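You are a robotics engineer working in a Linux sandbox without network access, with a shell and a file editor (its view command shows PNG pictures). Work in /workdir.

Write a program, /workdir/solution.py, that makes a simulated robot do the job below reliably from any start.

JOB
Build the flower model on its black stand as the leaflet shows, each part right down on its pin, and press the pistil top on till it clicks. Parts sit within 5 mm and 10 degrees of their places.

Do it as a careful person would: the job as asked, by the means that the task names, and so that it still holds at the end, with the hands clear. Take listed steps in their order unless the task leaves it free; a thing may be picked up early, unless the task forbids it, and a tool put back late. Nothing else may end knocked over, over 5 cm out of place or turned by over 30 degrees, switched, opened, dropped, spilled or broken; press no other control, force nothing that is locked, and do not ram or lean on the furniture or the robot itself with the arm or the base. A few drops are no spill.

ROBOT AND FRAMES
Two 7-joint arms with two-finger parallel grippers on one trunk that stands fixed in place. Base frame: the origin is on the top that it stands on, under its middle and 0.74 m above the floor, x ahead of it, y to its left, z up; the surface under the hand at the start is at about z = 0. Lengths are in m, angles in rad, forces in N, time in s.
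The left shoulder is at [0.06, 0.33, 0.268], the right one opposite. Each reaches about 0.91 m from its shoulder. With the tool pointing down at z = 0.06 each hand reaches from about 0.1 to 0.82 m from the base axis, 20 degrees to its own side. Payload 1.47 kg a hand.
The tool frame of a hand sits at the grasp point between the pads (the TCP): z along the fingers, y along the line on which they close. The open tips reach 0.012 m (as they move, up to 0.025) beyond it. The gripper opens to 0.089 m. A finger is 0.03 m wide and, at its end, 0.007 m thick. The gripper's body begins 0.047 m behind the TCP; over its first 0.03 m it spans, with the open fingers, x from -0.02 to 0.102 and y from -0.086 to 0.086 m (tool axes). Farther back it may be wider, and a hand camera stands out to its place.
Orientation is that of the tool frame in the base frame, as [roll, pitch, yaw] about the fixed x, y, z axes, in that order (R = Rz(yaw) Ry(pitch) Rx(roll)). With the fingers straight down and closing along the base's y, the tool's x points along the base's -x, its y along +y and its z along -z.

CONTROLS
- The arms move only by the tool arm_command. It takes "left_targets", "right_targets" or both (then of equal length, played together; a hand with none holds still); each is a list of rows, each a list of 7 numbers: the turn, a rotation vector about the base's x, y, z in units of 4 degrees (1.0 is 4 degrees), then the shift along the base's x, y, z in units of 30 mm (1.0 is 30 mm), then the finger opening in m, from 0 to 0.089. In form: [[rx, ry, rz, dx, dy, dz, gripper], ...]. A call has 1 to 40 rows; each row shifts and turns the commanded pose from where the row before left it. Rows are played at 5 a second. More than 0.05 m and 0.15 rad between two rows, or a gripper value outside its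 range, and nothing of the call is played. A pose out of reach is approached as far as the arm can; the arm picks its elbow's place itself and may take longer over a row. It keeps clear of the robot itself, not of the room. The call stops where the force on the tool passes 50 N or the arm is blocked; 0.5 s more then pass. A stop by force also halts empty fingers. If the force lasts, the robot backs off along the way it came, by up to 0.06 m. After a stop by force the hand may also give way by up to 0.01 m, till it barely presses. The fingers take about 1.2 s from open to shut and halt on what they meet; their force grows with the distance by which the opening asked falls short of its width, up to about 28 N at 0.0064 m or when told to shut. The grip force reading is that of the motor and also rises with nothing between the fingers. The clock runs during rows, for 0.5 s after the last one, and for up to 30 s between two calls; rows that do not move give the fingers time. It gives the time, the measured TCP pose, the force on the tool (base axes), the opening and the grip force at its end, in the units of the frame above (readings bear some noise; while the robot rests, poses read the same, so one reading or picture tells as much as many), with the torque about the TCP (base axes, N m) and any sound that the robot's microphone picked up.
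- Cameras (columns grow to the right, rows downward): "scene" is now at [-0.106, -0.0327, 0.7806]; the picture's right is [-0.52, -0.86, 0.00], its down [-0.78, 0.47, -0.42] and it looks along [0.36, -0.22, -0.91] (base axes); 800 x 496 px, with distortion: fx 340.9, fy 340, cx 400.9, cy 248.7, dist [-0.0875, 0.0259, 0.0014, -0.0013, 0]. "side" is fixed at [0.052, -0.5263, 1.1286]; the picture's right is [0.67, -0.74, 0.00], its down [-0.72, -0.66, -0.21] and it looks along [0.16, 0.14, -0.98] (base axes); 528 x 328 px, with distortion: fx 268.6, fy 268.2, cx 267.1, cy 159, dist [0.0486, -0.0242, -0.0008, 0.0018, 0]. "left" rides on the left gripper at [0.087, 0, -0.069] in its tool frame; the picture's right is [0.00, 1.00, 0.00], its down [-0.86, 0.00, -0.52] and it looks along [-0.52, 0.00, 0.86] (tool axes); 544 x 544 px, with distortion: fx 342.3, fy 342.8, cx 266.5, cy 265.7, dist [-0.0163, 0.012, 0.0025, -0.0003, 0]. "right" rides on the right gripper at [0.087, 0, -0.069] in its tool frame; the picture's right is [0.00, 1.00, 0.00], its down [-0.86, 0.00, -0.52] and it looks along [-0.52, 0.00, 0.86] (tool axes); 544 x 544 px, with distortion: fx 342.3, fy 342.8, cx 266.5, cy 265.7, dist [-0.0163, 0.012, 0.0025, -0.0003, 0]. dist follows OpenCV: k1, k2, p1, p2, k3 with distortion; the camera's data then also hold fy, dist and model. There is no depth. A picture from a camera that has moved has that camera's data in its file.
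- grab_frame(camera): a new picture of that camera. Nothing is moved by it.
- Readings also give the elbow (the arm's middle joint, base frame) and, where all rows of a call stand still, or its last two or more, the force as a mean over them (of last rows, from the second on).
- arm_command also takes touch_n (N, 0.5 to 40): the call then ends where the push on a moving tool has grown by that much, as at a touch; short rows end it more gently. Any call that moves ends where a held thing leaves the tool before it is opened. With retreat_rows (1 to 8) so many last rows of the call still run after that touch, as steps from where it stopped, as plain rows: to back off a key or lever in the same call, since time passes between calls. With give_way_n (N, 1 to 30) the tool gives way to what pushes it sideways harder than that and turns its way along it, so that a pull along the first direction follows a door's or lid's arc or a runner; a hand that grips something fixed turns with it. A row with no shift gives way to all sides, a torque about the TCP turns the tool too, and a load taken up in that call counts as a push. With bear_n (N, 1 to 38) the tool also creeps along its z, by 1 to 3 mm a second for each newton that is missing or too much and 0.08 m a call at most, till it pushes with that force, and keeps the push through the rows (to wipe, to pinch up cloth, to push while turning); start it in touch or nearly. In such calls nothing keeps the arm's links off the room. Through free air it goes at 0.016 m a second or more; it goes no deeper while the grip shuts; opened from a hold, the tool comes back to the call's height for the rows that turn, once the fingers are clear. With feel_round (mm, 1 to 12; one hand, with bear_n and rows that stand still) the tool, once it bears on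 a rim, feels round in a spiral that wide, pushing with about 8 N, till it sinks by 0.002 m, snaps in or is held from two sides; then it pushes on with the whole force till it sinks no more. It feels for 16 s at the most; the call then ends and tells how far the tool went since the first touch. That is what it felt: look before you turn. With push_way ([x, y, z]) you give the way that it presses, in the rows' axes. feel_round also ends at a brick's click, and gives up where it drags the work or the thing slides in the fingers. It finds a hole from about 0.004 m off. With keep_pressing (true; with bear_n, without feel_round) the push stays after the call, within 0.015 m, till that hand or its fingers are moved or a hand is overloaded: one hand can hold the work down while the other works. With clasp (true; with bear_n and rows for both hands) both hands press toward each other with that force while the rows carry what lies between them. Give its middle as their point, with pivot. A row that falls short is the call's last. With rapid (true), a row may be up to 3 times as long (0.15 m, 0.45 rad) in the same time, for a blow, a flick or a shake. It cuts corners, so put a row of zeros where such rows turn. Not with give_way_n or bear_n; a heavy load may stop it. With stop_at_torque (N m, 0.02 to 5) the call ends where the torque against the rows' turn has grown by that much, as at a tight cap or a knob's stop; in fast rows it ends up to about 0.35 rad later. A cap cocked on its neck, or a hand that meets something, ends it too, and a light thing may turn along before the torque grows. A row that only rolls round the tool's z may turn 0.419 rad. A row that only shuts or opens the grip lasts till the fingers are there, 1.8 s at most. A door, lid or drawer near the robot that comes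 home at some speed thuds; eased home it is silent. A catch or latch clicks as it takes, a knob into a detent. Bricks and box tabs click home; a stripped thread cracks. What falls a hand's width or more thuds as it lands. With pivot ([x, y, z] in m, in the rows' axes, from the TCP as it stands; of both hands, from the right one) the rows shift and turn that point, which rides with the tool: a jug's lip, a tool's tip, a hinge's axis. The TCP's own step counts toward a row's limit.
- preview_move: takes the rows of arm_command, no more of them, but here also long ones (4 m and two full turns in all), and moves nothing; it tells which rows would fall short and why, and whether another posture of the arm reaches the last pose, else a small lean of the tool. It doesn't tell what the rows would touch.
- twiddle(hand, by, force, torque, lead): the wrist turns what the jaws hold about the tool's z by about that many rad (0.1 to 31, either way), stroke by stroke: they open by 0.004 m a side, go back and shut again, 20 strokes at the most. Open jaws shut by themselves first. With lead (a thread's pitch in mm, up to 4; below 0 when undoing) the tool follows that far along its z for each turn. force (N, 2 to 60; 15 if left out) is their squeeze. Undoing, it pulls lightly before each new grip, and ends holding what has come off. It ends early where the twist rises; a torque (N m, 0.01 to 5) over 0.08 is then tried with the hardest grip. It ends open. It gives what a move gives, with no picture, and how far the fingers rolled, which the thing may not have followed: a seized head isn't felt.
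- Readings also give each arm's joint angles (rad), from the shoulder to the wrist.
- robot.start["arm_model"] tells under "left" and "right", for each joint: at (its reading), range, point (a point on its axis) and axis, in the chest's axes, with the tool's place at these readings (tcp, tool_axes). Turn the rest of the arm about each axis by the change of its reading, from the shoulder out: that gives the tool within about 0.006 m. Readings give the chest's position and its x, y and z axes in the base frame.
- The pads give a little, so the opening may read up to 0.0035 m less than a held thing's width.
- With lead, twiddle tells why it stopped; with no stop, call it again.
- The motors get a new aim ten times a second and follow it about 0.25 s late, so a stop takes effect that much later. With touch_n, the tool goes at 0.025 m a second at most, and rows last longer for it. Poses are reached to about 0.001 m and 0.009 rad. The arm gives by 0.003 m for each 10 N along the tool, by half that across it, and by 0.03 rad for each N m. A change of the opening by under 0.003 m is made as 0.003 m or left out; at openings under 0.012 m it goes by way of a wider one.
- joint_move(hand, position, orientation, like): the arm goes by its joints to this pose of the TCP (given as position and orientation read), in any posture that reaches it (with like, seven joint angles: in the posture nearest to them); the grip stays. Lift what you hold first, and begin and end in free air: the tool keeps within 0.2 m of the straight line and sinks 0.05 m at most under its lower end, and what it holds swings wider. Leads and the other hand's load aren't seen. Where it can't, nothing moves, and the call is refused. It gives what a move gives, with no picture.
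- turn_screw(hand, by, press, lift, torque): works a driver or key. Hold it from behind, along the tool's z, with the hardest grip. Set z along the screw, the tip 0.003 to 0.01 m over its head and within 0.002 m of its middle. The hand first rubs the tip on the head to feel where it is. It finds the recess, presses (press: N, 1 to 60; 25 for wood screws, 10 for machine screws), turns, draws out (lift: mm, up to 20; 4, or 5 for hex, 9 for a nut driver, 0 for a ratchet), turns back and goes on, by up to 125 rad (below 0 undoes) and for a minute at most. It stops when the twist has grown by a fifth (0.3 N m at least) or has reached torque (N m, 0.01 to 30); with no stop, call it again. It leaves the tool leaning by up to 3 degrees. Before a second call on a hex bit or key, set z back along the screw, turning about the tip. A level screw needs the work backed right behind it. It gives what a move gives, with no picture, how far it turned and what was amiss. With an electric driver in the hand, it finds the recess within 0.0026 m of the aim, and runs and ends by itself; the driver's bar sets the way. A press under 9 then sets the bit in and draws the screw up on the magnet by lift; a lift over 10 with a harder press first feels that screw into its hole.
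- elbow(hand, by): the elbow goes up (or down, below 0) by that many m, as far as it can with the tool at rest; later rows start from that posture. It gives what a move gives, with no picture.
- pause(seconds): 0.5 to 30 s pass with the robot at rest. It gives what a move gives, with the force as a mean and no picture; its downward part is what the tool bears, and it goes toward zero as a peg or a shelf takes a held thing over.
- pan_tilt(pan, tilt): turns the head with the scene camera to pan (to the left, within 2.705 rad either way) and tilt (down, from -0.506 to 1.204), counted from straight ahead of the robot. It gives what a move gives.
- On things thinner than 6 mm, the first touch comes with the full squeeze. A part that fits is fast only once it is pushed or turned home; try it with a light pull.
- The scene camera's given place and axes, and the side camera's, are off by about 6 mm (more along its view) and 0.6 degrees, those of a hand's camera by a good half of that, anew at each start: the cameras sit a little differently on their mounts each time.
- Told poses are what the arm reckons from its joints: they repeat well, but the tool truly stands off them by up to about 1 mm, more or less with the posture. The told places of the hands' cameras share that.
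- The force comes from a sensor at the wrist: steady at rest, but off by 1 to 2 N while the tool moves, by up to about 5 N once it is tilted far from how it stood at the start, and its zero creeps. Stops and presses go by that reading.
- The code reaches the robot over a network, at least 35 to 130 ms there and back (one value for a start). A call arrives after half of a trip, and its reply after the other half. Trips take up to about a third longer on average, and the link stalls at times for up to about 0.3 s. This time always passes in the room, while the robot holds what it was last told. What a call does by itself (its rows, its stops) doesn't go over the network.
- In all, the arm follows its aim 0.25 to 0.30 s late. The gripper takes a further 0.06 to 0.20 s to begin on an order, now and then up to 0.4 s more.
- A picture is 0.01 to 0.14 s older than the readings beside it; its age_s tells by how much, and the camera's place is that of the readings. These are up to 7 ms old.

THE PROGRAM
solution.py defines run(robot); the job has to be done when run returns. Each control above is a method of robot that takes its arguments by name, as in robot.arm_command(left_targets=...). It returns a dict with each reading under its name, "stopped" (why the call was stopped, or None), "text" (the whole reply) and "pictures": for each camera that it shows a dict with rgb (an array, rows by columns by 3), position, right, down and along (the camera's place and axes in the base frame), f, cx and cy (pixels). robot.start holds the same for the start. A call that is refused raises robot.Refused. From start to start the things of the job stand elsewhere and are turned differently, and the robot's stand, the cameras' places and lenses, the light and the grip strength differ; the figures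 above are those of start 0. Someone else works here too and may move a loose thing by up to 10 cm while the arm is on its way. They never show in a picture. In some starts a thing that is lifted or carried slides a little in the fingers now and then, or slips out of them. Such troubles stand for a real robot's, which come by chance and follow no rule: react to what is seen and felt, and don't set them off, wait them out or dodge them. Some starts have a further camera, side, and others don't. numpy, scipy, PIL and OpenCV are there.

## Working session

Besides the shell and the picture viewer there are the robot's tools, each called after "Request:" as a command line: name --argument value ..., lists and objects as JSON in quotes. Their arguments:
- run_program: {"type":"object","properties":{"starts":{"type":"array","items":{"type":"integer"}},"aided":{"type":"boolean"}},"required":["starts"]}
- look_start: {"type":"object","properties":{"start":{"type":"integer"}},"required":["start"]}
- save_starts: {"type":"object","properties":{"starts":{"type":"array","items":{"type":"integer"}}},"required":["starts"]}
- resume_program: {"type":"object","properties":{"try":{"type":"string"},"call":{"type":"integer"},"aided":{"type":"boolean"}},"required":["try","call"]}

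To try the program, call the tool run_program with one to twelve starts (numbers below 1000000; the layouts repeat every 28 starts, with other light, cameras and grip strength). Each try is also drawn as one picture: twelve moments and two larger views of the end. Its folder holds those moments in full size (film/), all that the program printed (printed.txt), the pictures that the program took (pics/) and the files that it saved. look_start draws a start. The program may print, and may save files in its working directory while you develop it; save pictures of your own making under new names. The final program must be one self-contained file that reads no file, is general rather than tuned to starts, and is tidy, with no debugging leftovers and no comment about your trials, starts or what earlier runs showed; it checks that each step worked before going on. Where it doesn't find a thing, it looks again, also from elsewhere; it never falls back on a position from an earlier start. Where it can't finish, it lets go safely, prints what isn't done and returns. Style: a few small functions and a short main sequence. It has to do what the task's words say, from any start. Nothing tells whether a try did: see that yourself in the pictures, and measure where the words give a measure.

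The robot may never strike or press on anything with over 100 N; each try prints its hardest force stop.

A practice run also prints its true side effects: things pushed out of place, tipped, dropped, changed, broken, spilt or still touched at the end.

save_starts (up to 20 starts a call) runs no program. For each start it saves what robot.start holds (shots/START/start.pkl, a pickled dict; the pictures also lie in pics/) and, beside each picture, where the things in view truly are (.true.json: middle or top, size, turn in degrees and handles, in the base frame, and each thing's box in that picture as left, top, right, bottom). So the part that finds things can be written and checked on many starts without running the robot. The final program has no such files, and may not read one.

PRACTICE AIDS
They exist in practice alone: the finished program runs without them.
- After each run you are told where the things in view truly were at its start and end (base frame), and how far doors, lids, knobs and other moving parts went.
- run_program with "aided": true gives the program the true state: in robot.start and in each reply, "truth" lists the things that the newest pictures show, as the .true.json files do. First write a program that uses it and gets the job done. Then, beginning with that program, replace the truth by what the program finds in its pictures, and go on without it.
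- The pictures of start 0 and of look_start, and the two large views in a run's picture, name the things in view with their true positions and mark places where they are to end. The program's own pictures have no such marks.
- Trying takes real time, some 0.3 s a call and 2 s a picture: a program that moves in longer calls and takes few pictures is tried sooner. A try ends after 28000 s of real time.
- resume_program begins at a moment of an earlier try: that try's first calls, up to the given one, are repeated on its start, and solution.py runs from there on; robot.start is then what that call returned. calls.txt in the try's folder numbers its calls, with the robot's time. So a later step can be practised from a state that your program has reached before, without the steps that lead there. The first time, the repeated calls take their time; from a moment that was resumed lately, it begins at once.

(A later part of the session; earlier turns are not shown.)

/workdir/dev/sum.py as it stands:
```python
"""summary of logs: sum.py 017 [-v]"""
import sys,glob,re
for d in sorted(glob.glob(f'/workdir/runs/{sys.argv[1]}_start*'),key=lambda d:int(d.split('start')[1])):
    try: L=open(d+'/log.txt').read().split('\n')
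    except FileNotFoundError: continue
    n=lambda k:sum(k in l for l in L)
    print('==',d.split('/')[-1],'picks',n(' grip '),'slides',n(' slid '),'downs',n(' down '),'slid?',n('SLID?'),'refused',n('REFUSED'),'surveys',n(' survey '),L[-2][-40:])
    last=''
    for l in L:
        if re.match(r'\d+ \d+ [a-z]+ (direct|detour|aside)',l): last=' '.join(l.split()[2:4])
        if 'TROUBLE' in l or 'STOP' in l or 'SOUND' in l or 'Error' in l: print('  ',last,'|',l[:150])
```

```bash
cd /workdir && cat src/a_geometry.py src/e_cell.py
```

```text
"""Builds the flower model on its stand.

The hand cameras are calibrated on the robot's own fingers. Stand and parts are found by fitting
their shapes to the pictures. Each part is taken with a grasp that also fits its place, set on its
pin by sight and touch, pressed home and checked. Lengths are in m, the shape tables in mm.
"""
from collections import namedtuple
from contextlib import suppress
from functools import cache
from heapq import heapify, heappop, heappush
from itertools import chain, count, islice, pairwise, product

import cv2
import numpy as np
from scipy.interpolate import CubicSpline
from scipy.spatial import cKDTree
from scipy.spatial.transform import Rotation

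MM = 1e-3
DEG = np.pi / 180
inv = np.linalg.inv


class Trouble(Exception):
    """A step did not work out."""


class Lost(Trouble):
    """Things are not where they were thought to be."""


# ---------------------------------------------------------------- poses

def pose(R=None, p=(0, 0, 0)):
    T = np.eye(4)
    T[:3, 3] = p
    if R is not None:
        T[:3, :3] = R
    return T


def shift(x=0.0, y=0.0, z=0.0):
    return pose(p=(x, y, z))


def turn(axis, angle):
    return pose(Rotation.from_euler(axis, angle).as_matrix())


def twist(step):
    """The pose of a shift and a rotation vector."""
    return pose(Rotation.from_rotvec(step[3:6]).as_matrix(), step[:3])


def untwist(T):
    return np.r_[T[:3, 3], Rotation.from_matrix(T[:3, :3]).as_rotvec()]


def apply(T, points):
    """Points moved by a pose or by each of a stack of poses."""
    return np.asarray(points) @ np.swapaxes(T[..., :3, :3], -1, -2) + T[..., None, :3, 3]


def norm(v):
    return np.linalg.norm(v, axis=-1)


def unit(v):
    return v / (norm(v)[..., None] + 1e-15)


def grid(*axes):
    return np.stack(np.meshgrid(*axes, indexing="ij"), -1).reshape(-1, len(axes))


def pointing_down(heading, lean=0.0):
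    """Tool pointing down, its camera looking toward `heading`, the fingers leant that way."""
    return turn("z", heading) @ turn("y", np.pi - lean)


# ---------------------------------------------------------------- the work place

def aimed(eye, target, heading):
    """The tool pose whose camera looks from eye to target, with the fingers on the side of `heading`."""
    along, side = unit(np.subtract(target, eye)), np.array([np.cos(heading), np.sin(heading), 0])
    down = unit(side - (side @ along) * along)
    return pose(np.c_[np.cross(down, along), down, along], eye) @ inv(MOUNT)


class Cell:
    """The arms and all that is known of the things on the table."""

    def __init__(self, robot):
        readings = dict(robot.start)
        self.arms = left, right = [Arm(robot, hand, readings) for hand in ("left", "right")]
        left.other, right.other = right, left
        self.things, self.stand, self.surveys, self.mishaps, self.clicked = [], None, 0, [], False
        self.fixtures = [Thing("trunk", pose())] + [Thing("column", shift(*arm.chain.shoulder[:2])) for arm in self.arms]

    def others(self, *left_out):
        return [thing for thing in self.things + self.fixtures if thing not in left_out]

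    def around(self, part, reach):
        """The things that come within reach of a part, the nearest first."""
        tree = cKDTree(part.points)
        gaps = {thing: tree.query(thing.points, distance_upper_bound=reach)[0].min() for thing in self.others(part)}
        return sorted((thing for thing in gaps if gaps[thing] < reach), key=gaps.get)

    def loose(self, kinds=SEATS):
        return [thing for thing in self.things if thing.kind in kinds and thing.seat is None]

    def seated(self):
        return [thing for thing in self.things if thing.seat is not None]

    def free_seats(self, kind):
        return [seat for seat in SEATS[kind] if not any(part.seat is seat for part in self.things)]

    def flower(self, kinds=SEATS):
        """The parts as they are to sit in the end."""
        return [Thing(kind, self.stand.T @ seat) for kind in kinds for seat in SEATS[kind]]

    def place_stand(self, T):
        """Notes where the stand is, with the parts that sit on it."""
        for thing in self.seated():
            thing.T = T @ inv(self.stand.T) @ thing.T
        self.stand.T = T

    def room(self, *left_out):
        """The points that the arms keep off; a cautious guess as long as nothing is known."""
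        if not self.things:
            return cKDTree(np.vstack([grid(np.arange(x, 0.7, 0.03), np.arange(y, 1, 0.03), [z])
                                      for x, y, z in ((0.2, -1, 0.12), (0.46, -0.7, 0.2), (0.5, -0.7, 0.29))]))
        points = np.vstack([thing.points for thing in self.others(*left_out, *self.fixtures[1:])])
        return cKDTree(points[np.unique((points // 0.008) @ (1, 1e3, 1e6), return_index=True)[1]])

    def go(self, arm, poses):
        """Brings the tool to the best reachable of some poses."""
        room = self.room()
        goal, _ = min((arm.postures([T], room) for T in poses), key=lambda found: found[1])
        if goal is None:
            raise Trouble(f"the {arm.hand} arm doesn't reach there")
        arm.travel(goal, room)

    def park(self, arm):
        """Takes an arm out of the other's way."""
        if arm.rest is None:
            place = (0.12, 0.7 * np.sign(arm.chain.shoulder[1]), 0.38)
            self.go(arm, [pose(p=place) @ pointing_down(heading) for heading in np.arange(8) * np.pi / 4])
            arm.rest, arm.bulk = arm.posture, arm.balls()
        elif np.abs(arm.posture - arm.rest).max() > 0.15:
            arm.travel(arm.rest, self.room())

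    def overview(self, arm, ys, xs):
        """Pictures of a stretch of the table from above."""
        self.park(arm.other)
        arm.grip(0 if arm.part else WIDE)
        views = []
        for i, y in enumerate(ys):
            for x in xs[::1 if i % 2 else -1]:
                x = max(x, 0.25) if abs(y - arm.chain.shoulder[1]) < 0.11 else x
                with suppress(Trouble):
                    self.go(arm, [aimed((x, y, 0.41), (x, y, 0), heading) for heading in np.arange(12) * np.pi / 6])
                    views.append(arm.picture())
        if arm.camera.mount is MOUNT:
            arm.camera.calibrate(views)
        return views

    def survey(self):
        """Looks over the whole table, each time from other places, and finds all things anew."""
        ys, xs = np.arange(-0.81, 0.6, 0.19) + 0.06 * (self.surveys % 3), (0.16 - 0.05 * (self.surveys % 2), 0.41)
        self.surveys += 1
        views = self.overview(self.arms[1], ys[:4], xs) + self.overview(self.arms[0], ys[4:], xs)
        T = find_stand(views, self.seated(), self.stand and self.stand.T)
        self.stand = self.stand or Thing("stand", T)
        self.place_stand(T)
        furnishings = find_furnishings(views, self.stand)
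        known = [self.stand, *furnishings.values(), *self.seated()]
        self.things = known + find_parts(views, known, [kind for kind in SEATS for _ in self.free_seats(kind)])
        for arm in self.arms:
            arm.wall = furnishings["leaflet"].points[:, 0].max() + 0.055
        log("survey", fmt(self.stand.T), " ".join(f"{t.kind[:3]}{100 * t.worth:.0f}" for t in self.loose()))  #D

    def follow_stand(self, arm):
        """Finds the stand anew around where it was."""
        x, y = self.stand.T[:2, 3]
        views = self.overview(arm, (y - 0.09, y + 0.09), (x - 0.12, x + 0.04))
        self.place_stand(find_stand(views, self.seated(), self.stand.T))
        log("follow", fmt(self.stand.T))  #D

    def looks(self, arm, subject, distance=0.21):
        """Yields pictures of a thing, each from another side."""
        self.park(arm.other)
        room, target = self.room(), subject.centre
        ways = np.array([apply(turn("z", around * DEG) @ turn("y", off * DEG), [(0, 0, 1)])[0]
                         for off in (12, 38) for around in range(0, 360, 90 if off < 20 else 45)])
        screens = cKDTree(np.vstack([thing.points for thing in self.others(subject)]))
        rays = target + ways[:, None] * np.arange(0.03, distance, 0.006)[:, None]
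        penalty = 0.8 * (screens.query(rays, distance_upper_bound=0.008)[0] < 1).any(1)
        for extra in (0, 0.06, 0.12):
            choices = [(k, aimed(target + (distance + extra) * way, target, heading))
                       for k, way in enumerate(ways) for heading in np.arange(6) * np.pi / 3]
            while True:
                choices.sort(key=lambda choice: penalty[choice[0]] + 0.3 * norm(untwist(inv(arm.tool) @ choice[1])[3:]))
                found = ((k, *arm.postures([T], room)) for k, T in choices if penalty[k] < 5)
                found = list(islice((each for each in found if each[1] is not None), 12))
                if not found:
                    break
                k, goal, _ = min(found, key=lambda each: each[2] + penalty[each[0]])
                arm.travel(goal, room)
                arm.grip(WIDE)
                yield arm.picture()
                penalty += 9 * ramp(ways @ ways[k], np.cos(50 * DEG), np.cos(20 * DEG)) ** 2

    def inspect(self, arm, part):
        """Finds from close by just how a loose part and its neighbours lie. Gives the pictures."""
        looks, views = self.looks(arm, part), []
        spot = apply(part.T, part.shape.samples[~pale_samples(part.kind)]).mean(0)
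        for more in (2, 2):
            views += islice(looks, more)
            found = find_part(part.kind, views, spot, self.others(part), [part.T])
            log("  inspect", part.kind, len(views), round(found.worth, 2), "moved", (found.centre - part.centre) / MM, "tilt", round(tiltof(found.T)))  #D
            if found.worth > 0.45:
                break
        if found.worth < 0.25 or any(overlap(found, other) for other in self.others(part) if other.kind == part.kind):
            raise Lost(f"a {part.kind} is no longer where it was")
        part.T = found.T
        for other in self.around(part, 0.06):
            if other in self.loose() or "board" in other.kind:
                sight = Sight(views, self.around(other, 0.06))
                T = sight.fit(other.shape, other.T, (4, 2, 1.5), FLAT if "board" in other.kind else NEARLY)
                other.T = T if sight.support(other.shape, T) > max(0.4, sight.support(other.shape, other.T)) else other.T
        return views
```

```bash
cd /workdir && python dev/sum.py 021; for s in 5 9; do echo; tail -8 runs/021_start$s/log.txt; tail -4 runs/021_start$s/calls.txt; done; cat dev/xlog.py
```

```text
== 021_start0 picks 23 slides 25 downs 3 slid? 9 refused 5 surveys 1 971 2392 END real 4474 cpu 432
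   core direct | 417 962 TROUBLE something is in the way to a core
   core direct | 429 1041 TROUBLE something is in the way to a core
   core direct | 448 1134 TROUBLE the fingers met something at a core
   core direct | 470 1224 TROUBLE the fingers met something at a core
   core direct | 491 1298 TROUBLE the fingers met something at a core
   core direct | 516 1385 TROUBLE the fingers met something at a core
   pistil direct | 586 1602   SOUND snap
== 021_start1 picks 30 slides 40 downs 8 slid? 10 refused 7 surveys 1 1129 2216 END real 4083 cpu 347
   sepal direct | 223 536 TROUBLE a sepal didn't come along
   sepal direct | 245 581 TROUBLE a sepal didn't come along
   cup direct | 425 920 TROUBLE the fingers met something at a cup
   pistil direct | 597 1266   SOUND snap
   stamen direct | 815 1647 TROUBLE the stamen doesn't go onto its pin
== 021_start2 picks 12 slides 1 downs 10 slid? 2 refused 15 surveys 11 856 2006 END real 3773 cpu 556
   cup aside | 55 115 TROUBLE a cup has been moved
   cup aside | 70 154 TROUBLE a cup is no longer where it was
   cup aside | 124 289   STOP arm_command stopped in row 10 (right hand): the arm was blocked (arm near the robot's body); the commanded pose is now the measured one
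   cup aside | 126 293 TROUBLE the fingers met something at a cup
   cup aside | 141 328 TROUBLE the fingers met something at a cup
   cup aside | 156 369 TROUBLE the fingers met something at a cup
   leaf direct | 179 420   STOP joint_move stopped (right hand): the held thing left the tool; the commanded pose is now the measured one
   leaf direct | 179 420 TROUBLE the right arm was stopped on its way
   leaf direct | 181 423 TROUBLE a leaf has slipped out
   sepal aside | 523 1252 TROUBLE no way to take a leaf
   sepal aside | 562 1308 TROUBLE no way to take a leaf
   sepal aside | 597 1395 TROUBLE no way to take a leaf
   sepal aside | 633 1484 TROUBLE no way to take a leaf
   sepal aside | 669 1563 TROUBLE no way to take a leaf
   sepal aside | 704 1646 TROUBLE no way to take a leaf
   sepal aside | 740 1731 TROUBLE no way to take a leaf
   sepal aside | 817 1919 TROUBLE no way to take a leaf
   sepal aside | 855 1974 TROUBLE no way to take a leaf
== 021_start3 picks 24 slides 28 downs 4 slid? 10 refused 18 surveys 1 892 1639 END real 3229 cpu 221
   pistil direct | 502 940   SOUND snap
== 021_start4 picks 26 slides 30 downs 5 slid? 5 refused 6 surveys 3 1173 2722 END real 4996 cpu 477
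   core direct | 385 819 TROUBLE a core has been moved
   core direct | 404 854 TROUBLE a core is no longer where it was
   core direct | 460 1016 TROUBLE the fingers met something at a core
   core direct | 475 1091 TROUBLE something is in the way to a core
   core direct | 491 1181 TROUBLE the fingers met something at a core
   core direct | 509 1253 TROUBLE the fingers met something at a core
   core direct | 529 1322 TROUBLE the fingers met something at a core
   core direct | 554 1414 TROUBLE a core didn't come along
   pistil direct | 633 1641   SOUND snap
   petal direct | 921 2209 TROUBLE the petal isn't down on its pin
   petal direct | 1070 2536 TROUBLE the petal doesn't go onto its pin
   petal direct | 1123 2638 TROUBLE the stand is no longer where it was
== 021_start5 picks 0 slides 0 downs 0 slid? 0 refused 0 surveys 1 ep69 sep68 sep68 sep61 sep58 pis52 cor56
== 021_start6 picks 35 slides 54 downs 15 slid? 8 refused 26 surveys 5 1528 3077 END real 5819 cpu 327
   cup direct | 392 782 TROUBLE the cup doesn't go onto its pin
   pistil direct | 510 1078   STOP arm_command stopped in row 12 (right hand): the held thing left the tool; the commanded pose is now the measured one
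   pistil direct | 514 1085 TROUBLE a pistil didn't come along
   pistil direct | 525 1109 TROUBLE a pistil is no longer where it was
   pistil direct | 591 1238   STOP arm_command stopped in row 3 (right hand): the arm was blocked (arm near the robot's body); the commanded pose is now the measured one
   pistil direct | 604 1261   STOP arm_command stopped in row 2 (right hand): the arm was blocked (arm near the robot's body); the commanded pose is now the measured one
   pistil direct | 661 1360 TROUBLE the pistil doesn't go onto its pin
   pistil direct | 718 1493   SOUND snap
   petal direct | 1057 2172 TROUBLE the petal isn't down on its pin
   petal direct | 1124 2303 TROUBLE the petal isn't down on its pin
   petal direct | 1160 2374 TROUBLE the petal isn't down on its pin
   petal direct | 1196 2443 TROUBLE the petal isn't down on its pin
   petal direct | 1232 2515 TROUBLE the petal isn't down on its pin
   petal direct | 1268 2582 TROUBLE the petal isn't down on its pin
   petal direct | 1304 2651 TROUBLE the petal isn't down on its pin
   petal direct | 1340 2718 TROUBLE the petal isn't down on its pin
   petal direct | 1410 2865 TROUBLE no way to take a petal
   petal direct | 1447 2923 TROUBLE a petal is missing
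   petal detour | 1492 3012 TROUBLE a petal is no longer where it was
   petal detour | 1527 3066 TROUBLE a petal is missing
== 021_start8 picks 11 slides 9 downs 5 slid? 1 refused 14 surveys 2 722 1678 END real 3250 cpu 513
   leaf detour | 117 272 TROUBLE no free way for the right arm
   sepal direct | 274 640 TROUBLE something is in the way to a sepal
   sepal direct | 279 652 TROUBLE no free way for the right arm
   sepal direct | 432 960 TROUBLE the fingers met something at a sepal
   sepal direct | 446 991 TROUBLE something is in the way to a sepal
   sepal direct | 462 1022 TROUBLE the fingers met something at a sepal
   sepal direct | 469 1036 TROUBLE no free way for the right arm
   sepal direct | 491 1122 TROUBLE something is in the way to a sepal
   sepal direct | 508 1165 TROUBLE something is in the way to a sepal
   sepal direct | 530 1217 TROUBLE the fingers met something at a sepal
   petal aside | 567 1296 TROUBLE no way to take a sepal
   sepal direct | 621 1412 TROUBLE the fingers met something at a sepal
   sepal direct | 649 1491 TROUBLE the right arm doesn't take that way
   sepal direct | 671 1543 TROUBLE the fingers met something at a sepal
   sepal direct | 691 1586 TROUBLE something is in the way to a sepal
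   sepal direct | 712 1634 TROUBLE the fingers met something at a sepal
== 021_start11 picks 23 slides 24 downs 3 slid? 0 refused 2 surveys 1 837 1635 END real 3213 cpu 221
   pistil direct | 394 764   SOUND snap
   petal direct | 720 1363 TROUBLE the petal isn't down on its pin
   petal direct | 749 1418 TROUBLE no free way for the left arm
== 021_start12 picks 23 slides 20 downs 3 slid? 1 refused 2 surveys 1 797 1495 END real 2974 cpu 168
   pistil direct | 420 807   SOUND snap
== 021_start13 picks 24 slides 23 downs 4 slid? 0 refused 20 surveys 1 940 2096 END real 3859 cpu 249
   leaf direct | 59 134 TROUBLE the fingers met something at a leaf
   pistil direct | 440 984 TROUBLE no free way for the right arm
   pistil direct | 494 1182   SOUND snap
   petal direct | 862 1944 TROUBLE the petal isn't down on its pin

41 49 survey [301.9 -88.9  1.4][0. -0.  1.9] pet70 pet68 pet65 pet64 pet59 sta69 sta66 sta61 sta59 sta59 lea76 cup74 lea71 sep69 sep68 sep68 sep61 sep58 pis52 cor56
38 47.0 s joint_move
39 47.0 s grab_frame
40 48.9 s joint_move
41 48.9 s grab_frame

37 48.6 s joint_move
38 48.7 s grab_frame
39 50.4 s joint_move
40 50.5 s grab_frame


import pickle, time, traceback
np.set_printoptions(suppress=True, precision=1, linewidth=200)
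STATE = {'calls': 0, 'cell': None}
def log(*a):
    c = STATE['cell']; t = c.arms[0].readings.get('clock', 0) if c else 0
    with open('log.txt', 'a') as f: print(f"{STATE['calls']} {t:.0f}", *a, file=f)
def fmt(T): e = untwist(T); return f'{e[:3] / MM}{e[3:] / DEG}'.replace('  ', ' ').replace('[ ', '[')
def tiltof(T): return np.degrees(np.arccos(np.clip(T[2, 2], -1, 1)))
def state(arm): return f"open {arm.opening / MM:.1f} F{arm.read('ft_force')} {'stop' if arm.readings.get('stopped') else ''}"
def describe(plan):
    g = plan.grasp; tip = g.T @ shift(z=tip_reach(g.width))
    return f"{plan.arm.hand[0]} w{g.width/MM:.0f}+{plan.play/MM:.0f} tip{np.round(tip[:3,3]/MM).astype(int).tolist()} lean {180-tiltof(plan.source@g.T):.0f}/{180-tiltof(plan.end@g.T):.0f} to {plan.end[:2,3].round(2).tolist()}"
_call, _picture, _init, _run = Arm.call, Arm.picture, Cell.__init__, run
def snapshot(c):
    return dict(things=[(t.kind, t.T.copy(), None if t.seat is None else next(i for i, s in enumerate(SEATS[t.kind]) if s is t.seat)) for t in c.things],
                arms={a.hand: (a.camera.mount, a.camera.wood, a.rest, a.bulk, a.wall) for a in c.arms}, surveys=c.surveys,
                held={a.hand: (a.part.kind, a.part.T, a.grasp.T, a.grasp.width) for a in c.arms if a.part})
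def restore(c, d):
    c.things = [Thing(k, T) for k, T, _ in d['things']]; c.stand = c.things[0] if c.things else None; c.surveys = d['surveys']
    for t, (k, _, i) in zip(c.things, d['things']): t.seat = None if i is None else SEATS[k][i]
    for a in c.arms:
        a.camera.mount, a.camera.wood, a.rest, a.bulk, a.wall = d['arms'][a.hand]
        if a.hand in d.get('held', {}): k, T, G, w = d['held'][a.hand]; a.part, a.grasp = Thing(k, T), Grasp(G, w)
def call(self, control, **k):
    STATE['calls'] += 1
    try: r = _call(self, control, **k)
    except self.robot.Refused: log('  REFUSED', control, round(np.abs(self.posture - k.get('like', 0)).max(), 2)); raise
    heard = [l for l in r['text'].split('\n') if any(w in l.lower() for w in ('sound', 'microphone', 'click', 'thud', 'heard'))]
    if heard: log('  SOUND', r.get('heard'))
    if r.get('stopped') and 'as was asked' not in str(r['stopped']): log('  STOP', control, r['stopped'])
    return r
def picture(self):
    v = _picture(self); v.name = f"v{STATE['calls']}"
    pic = dict(dist=v.dist, f=v.focal[0], fy=v.focal[1], cx=v.middle[0], cy=v.middle[1])
    pic.update(zip(('right', 'down', 'along'), (v.tool @ MOUNT)[:3, :3].T))
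    d = {k: x for k, x in self.readings.items() if k not in ('pictures', 'arm_model', 'text')}
    d.update(pic=pic, hand=self.hand, call=STATE['calls'], **snapshot(STATE['cell']))
    with open('views.pkl', 'ab') as f: pickle.dump(d, f)
    return v
def init(self, robot):
    _init(self, robot); STATE['cell'] = self
    pickle.dump({k: v for k, v in robot.start.items() if k != 'pictures'}, open('start.pkl', 'wb'))
def final_looks(cell):
    for view in islice(cell.looks(cell.arms[1], cell.stand, 0.27), 4):
        stand_in(cell, view, cell.seated()[0])
    log('COMPLETE')
def run(robot):
    t = time.time()
    try: _run(robot)
    except Exception: log(traceback.format_exc()); raise
    log('END real', round(time.time() - t), 'cpu', round(time.process_time()))
Arm.call, Arm.picture, Cell.__init__ = call, picture, inittail: cannot open 'runs/021_start9/log.txt' for reading: No such file or directory
```

```bash
cd /workdir && cat runs/021_start5/printed.txt runs/021_start9/printed.txt | head; dmesg 2>/dev/null | tail -5; cat /sys/fs/cgroup/memory.events 2>/dev/null; cat /sys/fs/cgroup/memory.max /sys/fs/cgroup/memory.peak 2>/dev/null; free -m; df -h /workdir | tail -1; du -sh runs; ls -la --time-style=full-iso runs/021_start5 runs/021_start9
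```

```text
               total        used        free      shared  buff/cache   available
Mem:            3984         347        3665          13         190        3637
Swap:              0           0           0
/dev/vda        252G  4.2G   77G   6% /
2.7G	runs
runs/021_start5:
total 1520
drwxr-xr-x  4 agent agent    4096 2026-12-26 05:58:46.028235501 +0000 .
drwxr-xr-x 58 agent agent    4096 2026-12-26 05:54:27.816224610 +0000 ..
-rw-r--r--  1 agent agent     847 1970-01-01 00:00:00.000000000 +0000 calls.txt
drwxr-xr-x  2 agent agent    4096 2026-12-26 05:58:45.752235490 +0000 film
-rw-r--r--  1 agent agent 1357890 1970-01-01 00:00:00.000000000 +0000 film.png
-rw-r--r--  1 agent agent     165 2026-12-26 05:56:14.318870691 +0000 log.txt
drwxr-xr-x  2 agent agent    4096 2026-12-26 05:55:09.686916932 +0000 pics
-rw-r--r--  1 agent agent       0 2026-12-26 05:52:48.189464535 +0000 printed.txt
-rw-r--r--  1 agent agent   95218 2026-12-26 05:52:47.850923043 +0000 solution.py
-rw-r--r--  1 agent agent    3474 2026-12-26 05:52:49.369381529 +0000 start.pkl
-rw-r--r--  1 agent agent   65944 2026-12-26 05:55:09.832226382 +0000 views.pkl

runs/021_start9:
total 1648
drwxr-xr-x  4 agent agent    4096 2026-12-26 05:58:35.684235065 +0000 .
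drwxr-xr-x 58 agent agent    4096 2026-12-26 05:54:27.816224610 +0000 ..
-rw-r--r--  1 agent agent     828 1970-01-01 00:00:00.000000000 +0000 calls.txt
drwxr-xr-x  2 agent agent    4096 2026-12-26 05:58:35.372235052 +0000 film
-rw-r--r--  1 agent agent 1487167 1970-01-01 00:00:00.000000000 +0000 film.png
drwxr-xr-x  2 agent agent    4096 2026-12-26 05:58:22.336234502 +0000 pics
-rw-r--r--  1 agent agent       0 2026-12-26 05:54:08.988223816 +0000 printed.txt
-rw-r--r--  1 agent agent   95218 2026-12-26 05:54:08.593429985 +0000 solution.py
-rw-r--r--  1 agent agent    3485 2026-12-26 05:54:14.967927854 +0000 start.pkl
-rw-r--r--  1 agent agent   65944 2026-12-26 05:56:20.384229358 +0000 views.pkl
```

```bash
cd /workdir && cat src/f_grasp.py
```

```text
# ---------------------------------------------------------------- grasps

def rim_pinches(x, half_width, z, slope, curl):
    """Pads on the two faces of a blade, from either rim."""
    return [((x, side * half_width, z), turn("y", -slope * DEG) @ turn("x", side * (curl - 90) * DEG), 1.5) for side in (1, -1)]


ACROSS, ALONG = pose(), turn("z", np.pi / 2)
CORNER_PINCHES = [((-4, 0, 10.5), turn("x", roll * DEG), 2) for roll in (-90, -60, -46, 46, 60, 90)]
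PINCHES = {  # a point between the pads (mm), the closing line's turn from the part's y, a cost
    "leaf": [((45, 0, 36), ACROSS, 0), ((-1, 0, 18), ACROSS, 0.2), ((0, 0, 6), ALONG, 0.8),
             *rim_pinches(48, 22, 37, 4, 10), *CORNER_PINCHES],
    "sepal": [((-1, 0, 18), ACROSS, 0), ((26, 0, 31), ACROSS, 0.3), ((28, 0, 17.5), ALONG, 0.8), ((0, 0, 6), ALONG, 0.8),
              *rim_pinches(30, 12, 31, 3, 14), *CORNER_PINCHES],
    "petal": [((57, 0, 42), turn("z", yaw * DEG), abs(yaw) / 80) for yaw in (0, -18, 18, -32, 32)]
    + [((-1, 0, 20), ACROSS, 0.4), *rim_pinches(56, 39, 43.5, 22, 3)],
    "cup": [((0, 0, 14), ACROSS, 0)],
    "core": [((0, 0, 21), ACROSS, 0), ((0, 0, 12), ACROSS, 0), ((0, 0, 12), turn("x", np.pi / 2), 1)],
    "pistil": [((0, 0, 66), ACROSS, 0), ((0, 0, 1), ACROSS, 1), ((0, 0, 42), ACROSS, 1)],
    "stamen": [((0, 0, 57), ACROSS, 0), ((0, 0, 9), ACROSS, 1), ((0, 0, 32), ACROSS, 1)]}
OFFSETS = grid(np.arange(-12, 13, 3), [0], [4, 6.5, 9, 12]) * MM
GAPS, GAP_COSTS = np.array([1, 2, 3, 5]) * MM, np.array([np.inf, 2.5, 1.0, 0.3, 0])
LOOSE, SNUG = 0.011, 0.0055
BACK, LIFT = 0.045, 0.048


def hand_boxes(opening):
    """Boxes (low corner, high corner) that cover the hand's half at y > 0."""
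    y, z = opening / 2 / MM, tip_reach(opening) / MM
    return MM * np.array([
        (-15, y, z - 41, 15, y + 7, z), (-9, y + 7, z - 45, 9, y + 14.5, z - 6),
        (-17, y + 1, z - 60, 17, y + 31, z - 37), (-11, 0, -90, 11, 60 + 0.63 * y, z - 57),
        (-26, 0, -100, 34, 57, -43), (-44, 0, -260, 44, 55, -100), (-60, 0, -128, 0, 21, -82),
        (70, 0, -105, 119, 20, -56), (30, 0, -140, 95, 20, -82)]).reshape(-1, 2, 3)


@cache
def hand_skin(width, opening):
    """Points on all that the hand sweeps as it comes in at one opening and closes to a width."""
    both, points = np.array([hand_boxes(width), hand_boxes(opening)]), []
    for low, high, step in zip(both[:, :, 0].min(0), both[:, :, 1].max(0), (3, 4, 7, 7, 9, 12, 9, 9, 12)):
        low = low - (0, 0, BACK)
        inside = grid(*[np.linspace(a, b, 2 + int((b - a) / MM / step)) for a, b in zip(low, high)])
        points.append(inside[((inside == low) | (inside == high)).any(1) & (inside[:, 2] > low[2])])
    points = np.vstack(points)
    return np.vstack([points, points * (1, -1, 1)]).astype(np.float32)


def gap_cost(boxes, points):
    """The cost of how near some points, in the tool's frame, come to the hand's boxes."""
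    points = np.array([points[:, 0], np.abs(points[:, 1]), points[:, 2]], np.float32)
    boxes = boxes.astype(np.float32)[..., None]
    outside = np.maximum(np.maximum(boxes[:, 0] - points, points - boxes[:, 1]), 0)
    return GAP_COSTS[np.searchsorted(GAPS, np.sqrt(np.square(outside).sum(1).min()))]


class Grasp:
    """The tool's pose in a part's frame and the width that it holds."""

    def __init__(self, T, width, cost=0.0, plays=((SNUG, 0.0),)):
        self.T, self.width, self.cost, self.plays = T, width, cost, plays


def close_on(kind, tips):
    """The grasp that fingertips at a pose in a part's frame close to, or None if it is unsound."""
    points = SHAPES[kind].points
    x, y, z = apply(inv(tips), points).T
    inside = np.minimum(np.minimum(0.015 - np.abs(x), 0.036 + z), -z)
    between = inside > -0.0012
    low, high = y[between].min(initial=1), y[between].max(initial=-1)
    width = high - low
    if not 0.002 < width < WIDE - SNUG:
        return None
    sides = [between & (np.abs(y - end) < 0.0005) for end in (low, high)]
    margin = min(inside[side].max() for side in sides)
    skew = norm(np.c_[x, z][sides[0], None] - np.c_[x, z][sides[1]]).min() / width
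    if kind in BLADED and width < 0.009:
        margin, skew = inside.max() - 0.004, 0 if width < 0.0063 else 1
    T = tips @ shift(0, (low + high) / 2, -tip_reach(width))
    points, sweep = apply(inv(T), points), [(0, 0, -BACK), (0, 0, 0)]
    if margin < 0.0028 or skew > 0.25 or np.isinf(gap_cost(hand_boxes(width)[1:], points)):
        return None
    plays = [(play, gap_cost(hand_boxes(min(width + play, WIDE)) + sweep, points)) for play in (LOOSE, SNUG)]
    return Grasp(T, width, 1.5 * max(0, 1 - margin / 0.011) ** 2, plays)


@cache
def grasp_options(kind):
    """Fingertip poses around a part's pinches, their costs, and a function that closes on one of them."""
    tips, costs = [], []
    for (point, line, cost), lean, flip in product(PINCHES[kind], range(-96, 97, 12), (0, np.pi)):
        base = pose(p=np.array(point) * MM) @ line @ turn("y", np.pi + lean * DEG) @ turn("z", flip)
        unseen = 0.25 * base[0, 0] * (kind in BLADED)
        tips += [base @ pose(p=offset) for offset in OFFSETS]
        costs += list(cost + unseen + 15 * np.abs(OFFSETS[:, 0]) + 25 * (0.012 - OFFSETS[:, 2]))
    return np.array(tips), np.array(costs), cache(lambda i: close_on(kind, tips[i]))


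# ---------------------------------------------------------------- planning

RESTS = {  # roll and pitch in which a part lies steady on the table, and a cost
    "leaf": [(0, 18, 0), (46, 15, 2), (-46, 15, 2)], "sepal": [(0, 16, 0), (76, 0, 2), (-76, 0, 2)],
    "petal": [(0, 32, 0)], "pistil": [(0, 0, 0), (0, 96, 0)], "core": [(0, 0, 0), (0, 90, 2)],
    "cup": [(0, 0, 0)], "stamen": [(0, 92, 0), (0, 0, 0)]}
Plan = namedtuple("Plan", "arm grasp play source end")


def cheapest(entries, *stages):
    """Best-first search: each stage turns an item into further items at further costs."""
    order = count()
    heap = [(cost, next(order), 0, item) for cost, item in entries]
    heapify(heap)
    while heap:
        cost, _, stage, item = heappop(heap)
        if stage == len(stages):
            return item
        for more, further in stages[stage](*item):
            if more < np.inf:
                heappush(heap, (cost + more, next(order), stage + 1, further))
    return None


def alike(kind, T):
    """The poses that a part's symmetry makes the same; for a lying one, those with y level."""
    if kind in BLADED:
        return [T]
    if abs(T[2, 2]) > 0.9:
        poses = [T @ turn("z", yaw * DEG) for yaw in range(0, 360, 15)]
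    else:
        poses = [T @ turn("z", np.arctan2(T[2, 1], T[2, 0]) + yaw) for yaw in (0, np.pi)]
    if kind == "core":
        poses += [each @ shift(z=2 * SHAPES[kind].centre[2]) @ turn("y", np.pi) for each in poses]
    return poses


class Planner:
    """Finds how one part can be taken and put down among all else, which it knows as a height map."""

    def __init__(self, cell, part, ghosts=()):
        self.cell, self.part, self.room = cell, part, cell.room(part)
        self.corner, self.size = np.float32([-0.3, -1.2]), (1100, 2200)
        points = np.vstack([thing.points for thing in [*cell.others(part), *ghosts]])
        heights = np.zeros(self.size, np.float32)
        np.maximum.at(heights.ravel(), self.cells(points), points[:, 2].astype(np.float32))
        brushes = [cv2.getStructuringElement(cv2.MORPH_ELLIPSE, (round(2 * gap / MM) + 1,) * 2) for gap in GAPS]
        self.heights = [cv2.dilate(heights, brush).ravel() + gap for brush, gap in zip(brushes, GAPS.astype(np.float32))]
        self.bare = heights.ravel()

    def cells(self, points):
        i, j = np.clip((points[:, :2] - self.corner) * 1000 + 0.5, 0, np.array(self.size) - 1).astype(int).T
        return i * self.size[1] + j

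    def hand_cost(self, T, grasp, play, grazing=np.inf):
        """The cost of the tightest spot as the hand takes the part at T or lets it go there."""
        skin = hand_skin(round(grasp.width, 3), round(min(grasp.width + play, WIDE), 3))
        points = apply((T @ grasp.T).astype(np.float32), skin)
        cells = self.cells(points)
        cost = GAP_COSTS[sum((heights[cells] < points[:, 2]).all() for heights in self.heights)]
        return min(cost, grazing) if (self.bare[cells] < points[:, 2] + 0.0015).all() else cost

    def access(self, arm, T, grasp, laden):
        """The cost of reaching T from free air, the posture to start from, and the step between the two."""
        tool = T @ grasp.T
        load = apply(inv(grasp.T), self.part.shape.samples[:40 if laden else 0])
        away = unit(min(((tool - thing.T)[:3, 3] * (1, 1, 0) for thing in self.cell.fixtures), key=norm))
        ends = [tool @ shift(z=-BACK), shift(z=LIFT) @ tool][::-1 if laden else 1]
        for extra, step in enumerate([(0, 0, 0.065), 0.06 * away + (0, 0, 0.05), 0.09 * away + (0, 0, 0.015)]):
            out = pose(p=step)
            posture, cost = arm.postures([out @ ends[0], tool, out @ ends[1]], self.room, load)
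            if posture is not None:
                return 0.6 * cost + 0.3 * extra + self.doubt(arm, tool) + laden * self.blindness(T, tool), posture, out
        return np.inf, None, None

    def doubt(self, arm, tool):
        """The cost of a tool pose that is like those at which something has gone wrong."""
        return sum((3 if other is arm else 1.5) * ramp(norm(untwist(inv(T) @ tool) * (15, 15, 15, 1, 1, 1)), 0.8, 0.2)
                   for other, T in self.cell.mishaps)

    def blindness(self, T, tool):
        """The cost of a poor view of the part and of what is under it as it comes down to T."""
        eye = shift(z=0.02) @ tool @ MOUNT
        ray = np.linspace(T[:3, 3] + (0, 0, 0.046), eye[:3, 3], 40)
        return 1.5 * (self.heights[-1][self.cells(ray)] > ray[:, 2]).any() + 2 * ramp(eye[2, 2], -0.5, 0)

    def on_seats(self):
        """The poses on the free seats, with their costs."""
        kind = self.part.kind
        return [(T, 0) for seat in self.cell.free_seats(kind) for T in alike(kind, self.cell.stand.T @ seat)[:24]]

    def on_table(self, rests):
        """Poses on free spots of the table, from which the part can be taken anew, with their costs."""
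        shape, spots = self.part.shape, grid(np.arange(0.04, 0.57, 0.02), self.cell.stand.T[1, 3] + np.arange(-0.4, 0.45, 0.02))
        taken = np.vstack([self.room.data, self.part.points] + [thing.points for thing in self.cell.flower()])
        free = cKDTree(taken[:, :2]).query(spots)[0] - shape.radius
        near = norm(spots[:, None] - [thing.T[:2, 3] for thing in self.cell.fixtures]).min(1)
        costs = (norm(spots - self.cell.stand.T[:2, 3]) + 20 * np.maximum(0.06 - free, 0)
                 + 25 * np.maximum(0.25 - near, 0) + np.where(free > 0.015, 0, np.inf))
        poses = []
        for _ in range(6):
            spot, cost = spots[costs.argmin()], costs.min()
            costs[norm(spots - spot) < 0.15] = np.inf
            for (roll, pitch, more), yaw, drop in product(rests, range(0, 360, 45), (0, 0.004)):
                R = turn("z", yaw * DEG) @ turn("y", pitch * DEG) @ turn("x", roll * DEG)
                centre, lowest = apply(R, [shape.centre])[0], apply(R, shape.vertices)[:, 2].min()
                poses.append((shift(*(spot - centre[:2]), drop - lowest) @ R, cost + more + 400 * drop))
        return poses

    def transfer(self, T, targets, lean=100, suits=lambda T: True):
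        """The best plan to get the part from T to one of the targets, with the hand's lean there limited, or None."""
        sources, ends = alike(self.part.kind, T), [T for T, _ in targets]
        tips, costs, closed = grasp_options(self.part.kind)
        taking, setting = lean_costs(sources, tips), lean_costs(ends, tips, lean) + [cost for _, cost in targets]
        least, reach = setting.min(1), {}
        totals = taking + (costs + least)[:, None]

        def reach_cost(arm, i, T, laden):
            key = arm, i // len(OFFSETS), id(T), laden
            if key not in reach:
                reach[key] = self.access(arm, T, closed(i), laden)[0] - 0.6
            return reach[key]

        @cache
        def free_ends(i):
            found = ((setting[i, m] + self.hand_cost(ends[m], closed(i), SNUG) - least[i], m)
                     for m in setting[i].argsort() if setting[i, m] < np.inf)
            return sorted(islice((each for each in found if each[0] < np.inf), 36))

        def takes(i, k):
            if closed(i) is None:
                return []
            cost, play = min((cost + self.hand_cost(sources[k], closed(i), play), play) for play, cost in closed(i).plays)
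            return [(closed(i).cost + cost - 0.3, (i, k, play))]

        def fits(i, k, play):
            return [(cost - 0.1, (i, k, play)) for cost, _ in free_ends(i)[:1]]

        def comes(i, k, play):
            return [(reach_cost(arm, i, sources[k], False), (arm, i, k, play)) for arm in self.cell.arms]

        def sets(arm, i, k, play):
            return [(cost - free_ends(i)[0][0], (arm, i, k, play, m)) for cost, m in free_ends(i)]

        def goes(arm, i, k, play, m):
            return [(reach_cost(arm, i, ends[m], True), (arm, closed(i), play, sources[k], m))]

        def holds(arm, grasp, play, source, m):
            sure = self.access(arm, source, grasp, False)[0] + self.access(arm, ends[m], grasp, True)[0] < np.inf
            return [(-9, Plan(arm, grasp, play, source, ends[m]))] if sure and suitable(m) else []

        suitable = cache(lambda m: suits(ends[m]))
        return cheapest([(totals[i, k], (i, k)) for i, k in np.argwhere(totals < np.inf)], takes, fits, comes, sets, goes, holds)

    def direct(self, T=None):
        """A transfer to a free seat with the hand not far from upright."""
        return self.transfer(self.part.T if T is None else T, self.on_seats(), lean=66)

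    def sideways(self):
        """A transfer to a free seat with the hand at any lean."""
        return self.transfer(self.part.T, self.on_seats())

    def detour(self):
        """A transfer to a pose on the table from which the part goes straight to a seat."""
        rests, tests = [rest for rest in RESTS[self.part.kind] if rest[2] == 0], count()
        return self.transfer(self.part.T, self.on_table(rests), suits=lambda T: next(tests) < 30 and self.direct(T))

    def aside(self):
        """A transfer to any free spot."""
        return self.transfer(self.part.T, self.on_table(RESTS[self.part.kind]))

    def ending(self, arm, targets):
        """The best target for the part as it is held, with the posture and the step that lead there."""
        grasp = arm.grasp

        def goes(T):
            cost, posture, out = self.access(arm, T, grasp, True)
            return [(cost - 1, (T, posture, out))]

        leans = lean_costs([T for T, _ in targets], (grasp.T @ shift(z=tip_reach(grasp.width)))[None])[0]
        return cheapest([(cost + lean, (T,)) for (T, cost), lean in zip(targets, leans) if cost + lean < np.inf],
                        lambda T: [(self.hand_cost(T, grasp, SNUG, 8), (T,))], goes)

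    def pressing(self):
        """The best way to set the shut fingertips on the part, right over its pin: arm, posture, step out, tool pose."""
        kind, points = self.part.kind, self.part.shape.points
        top = shift(z=points[norm(points[:, :2]) < 0.005, 2].max())
        tips = [top @ pointing_down(0)]
        if kind in BLADED:
            tips = [top @ shift(0.003) @ pointing_down(0, -lean * DEG) @ shift(0.0136) @ turn("z", flip)
                    for lean in (15, 24) for flip in (0, np.pi)]

        def goes(arm, T, grasp):
            cost, posture, out = self.access(arm, T, grasp, False)
            return [(cost, (arm, posture, out, T @ grasp.T))]

        ways = product(self.cell.arms, alike(kind, self.part.T)[:24:3], [Grasp(T @ shift(z=-tip_reach(0)), 0) for T in tips])
        return cheapest([(0, way) for way in ways], lambda *way: [(self.hand_cost(*way[1:], 0), way)], goes)


def lean_costs(poses, tips, limit=100):
    """The cost of the hand's lean, for each fingertip pose on a part at each of its poses."""
    up = np.einsum("kj,ijl->lik", np.array(poses)[:, 2], tips)
    lowest = up[3] - 0.015 * np.abs(up[0]) - 0.012 * np.abs(up[1])
    return np.where((-up[2] > np.cos(limit * DEG)) & (lowest > 0), 3.4 * (1 + up[2]), np.inf)
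```

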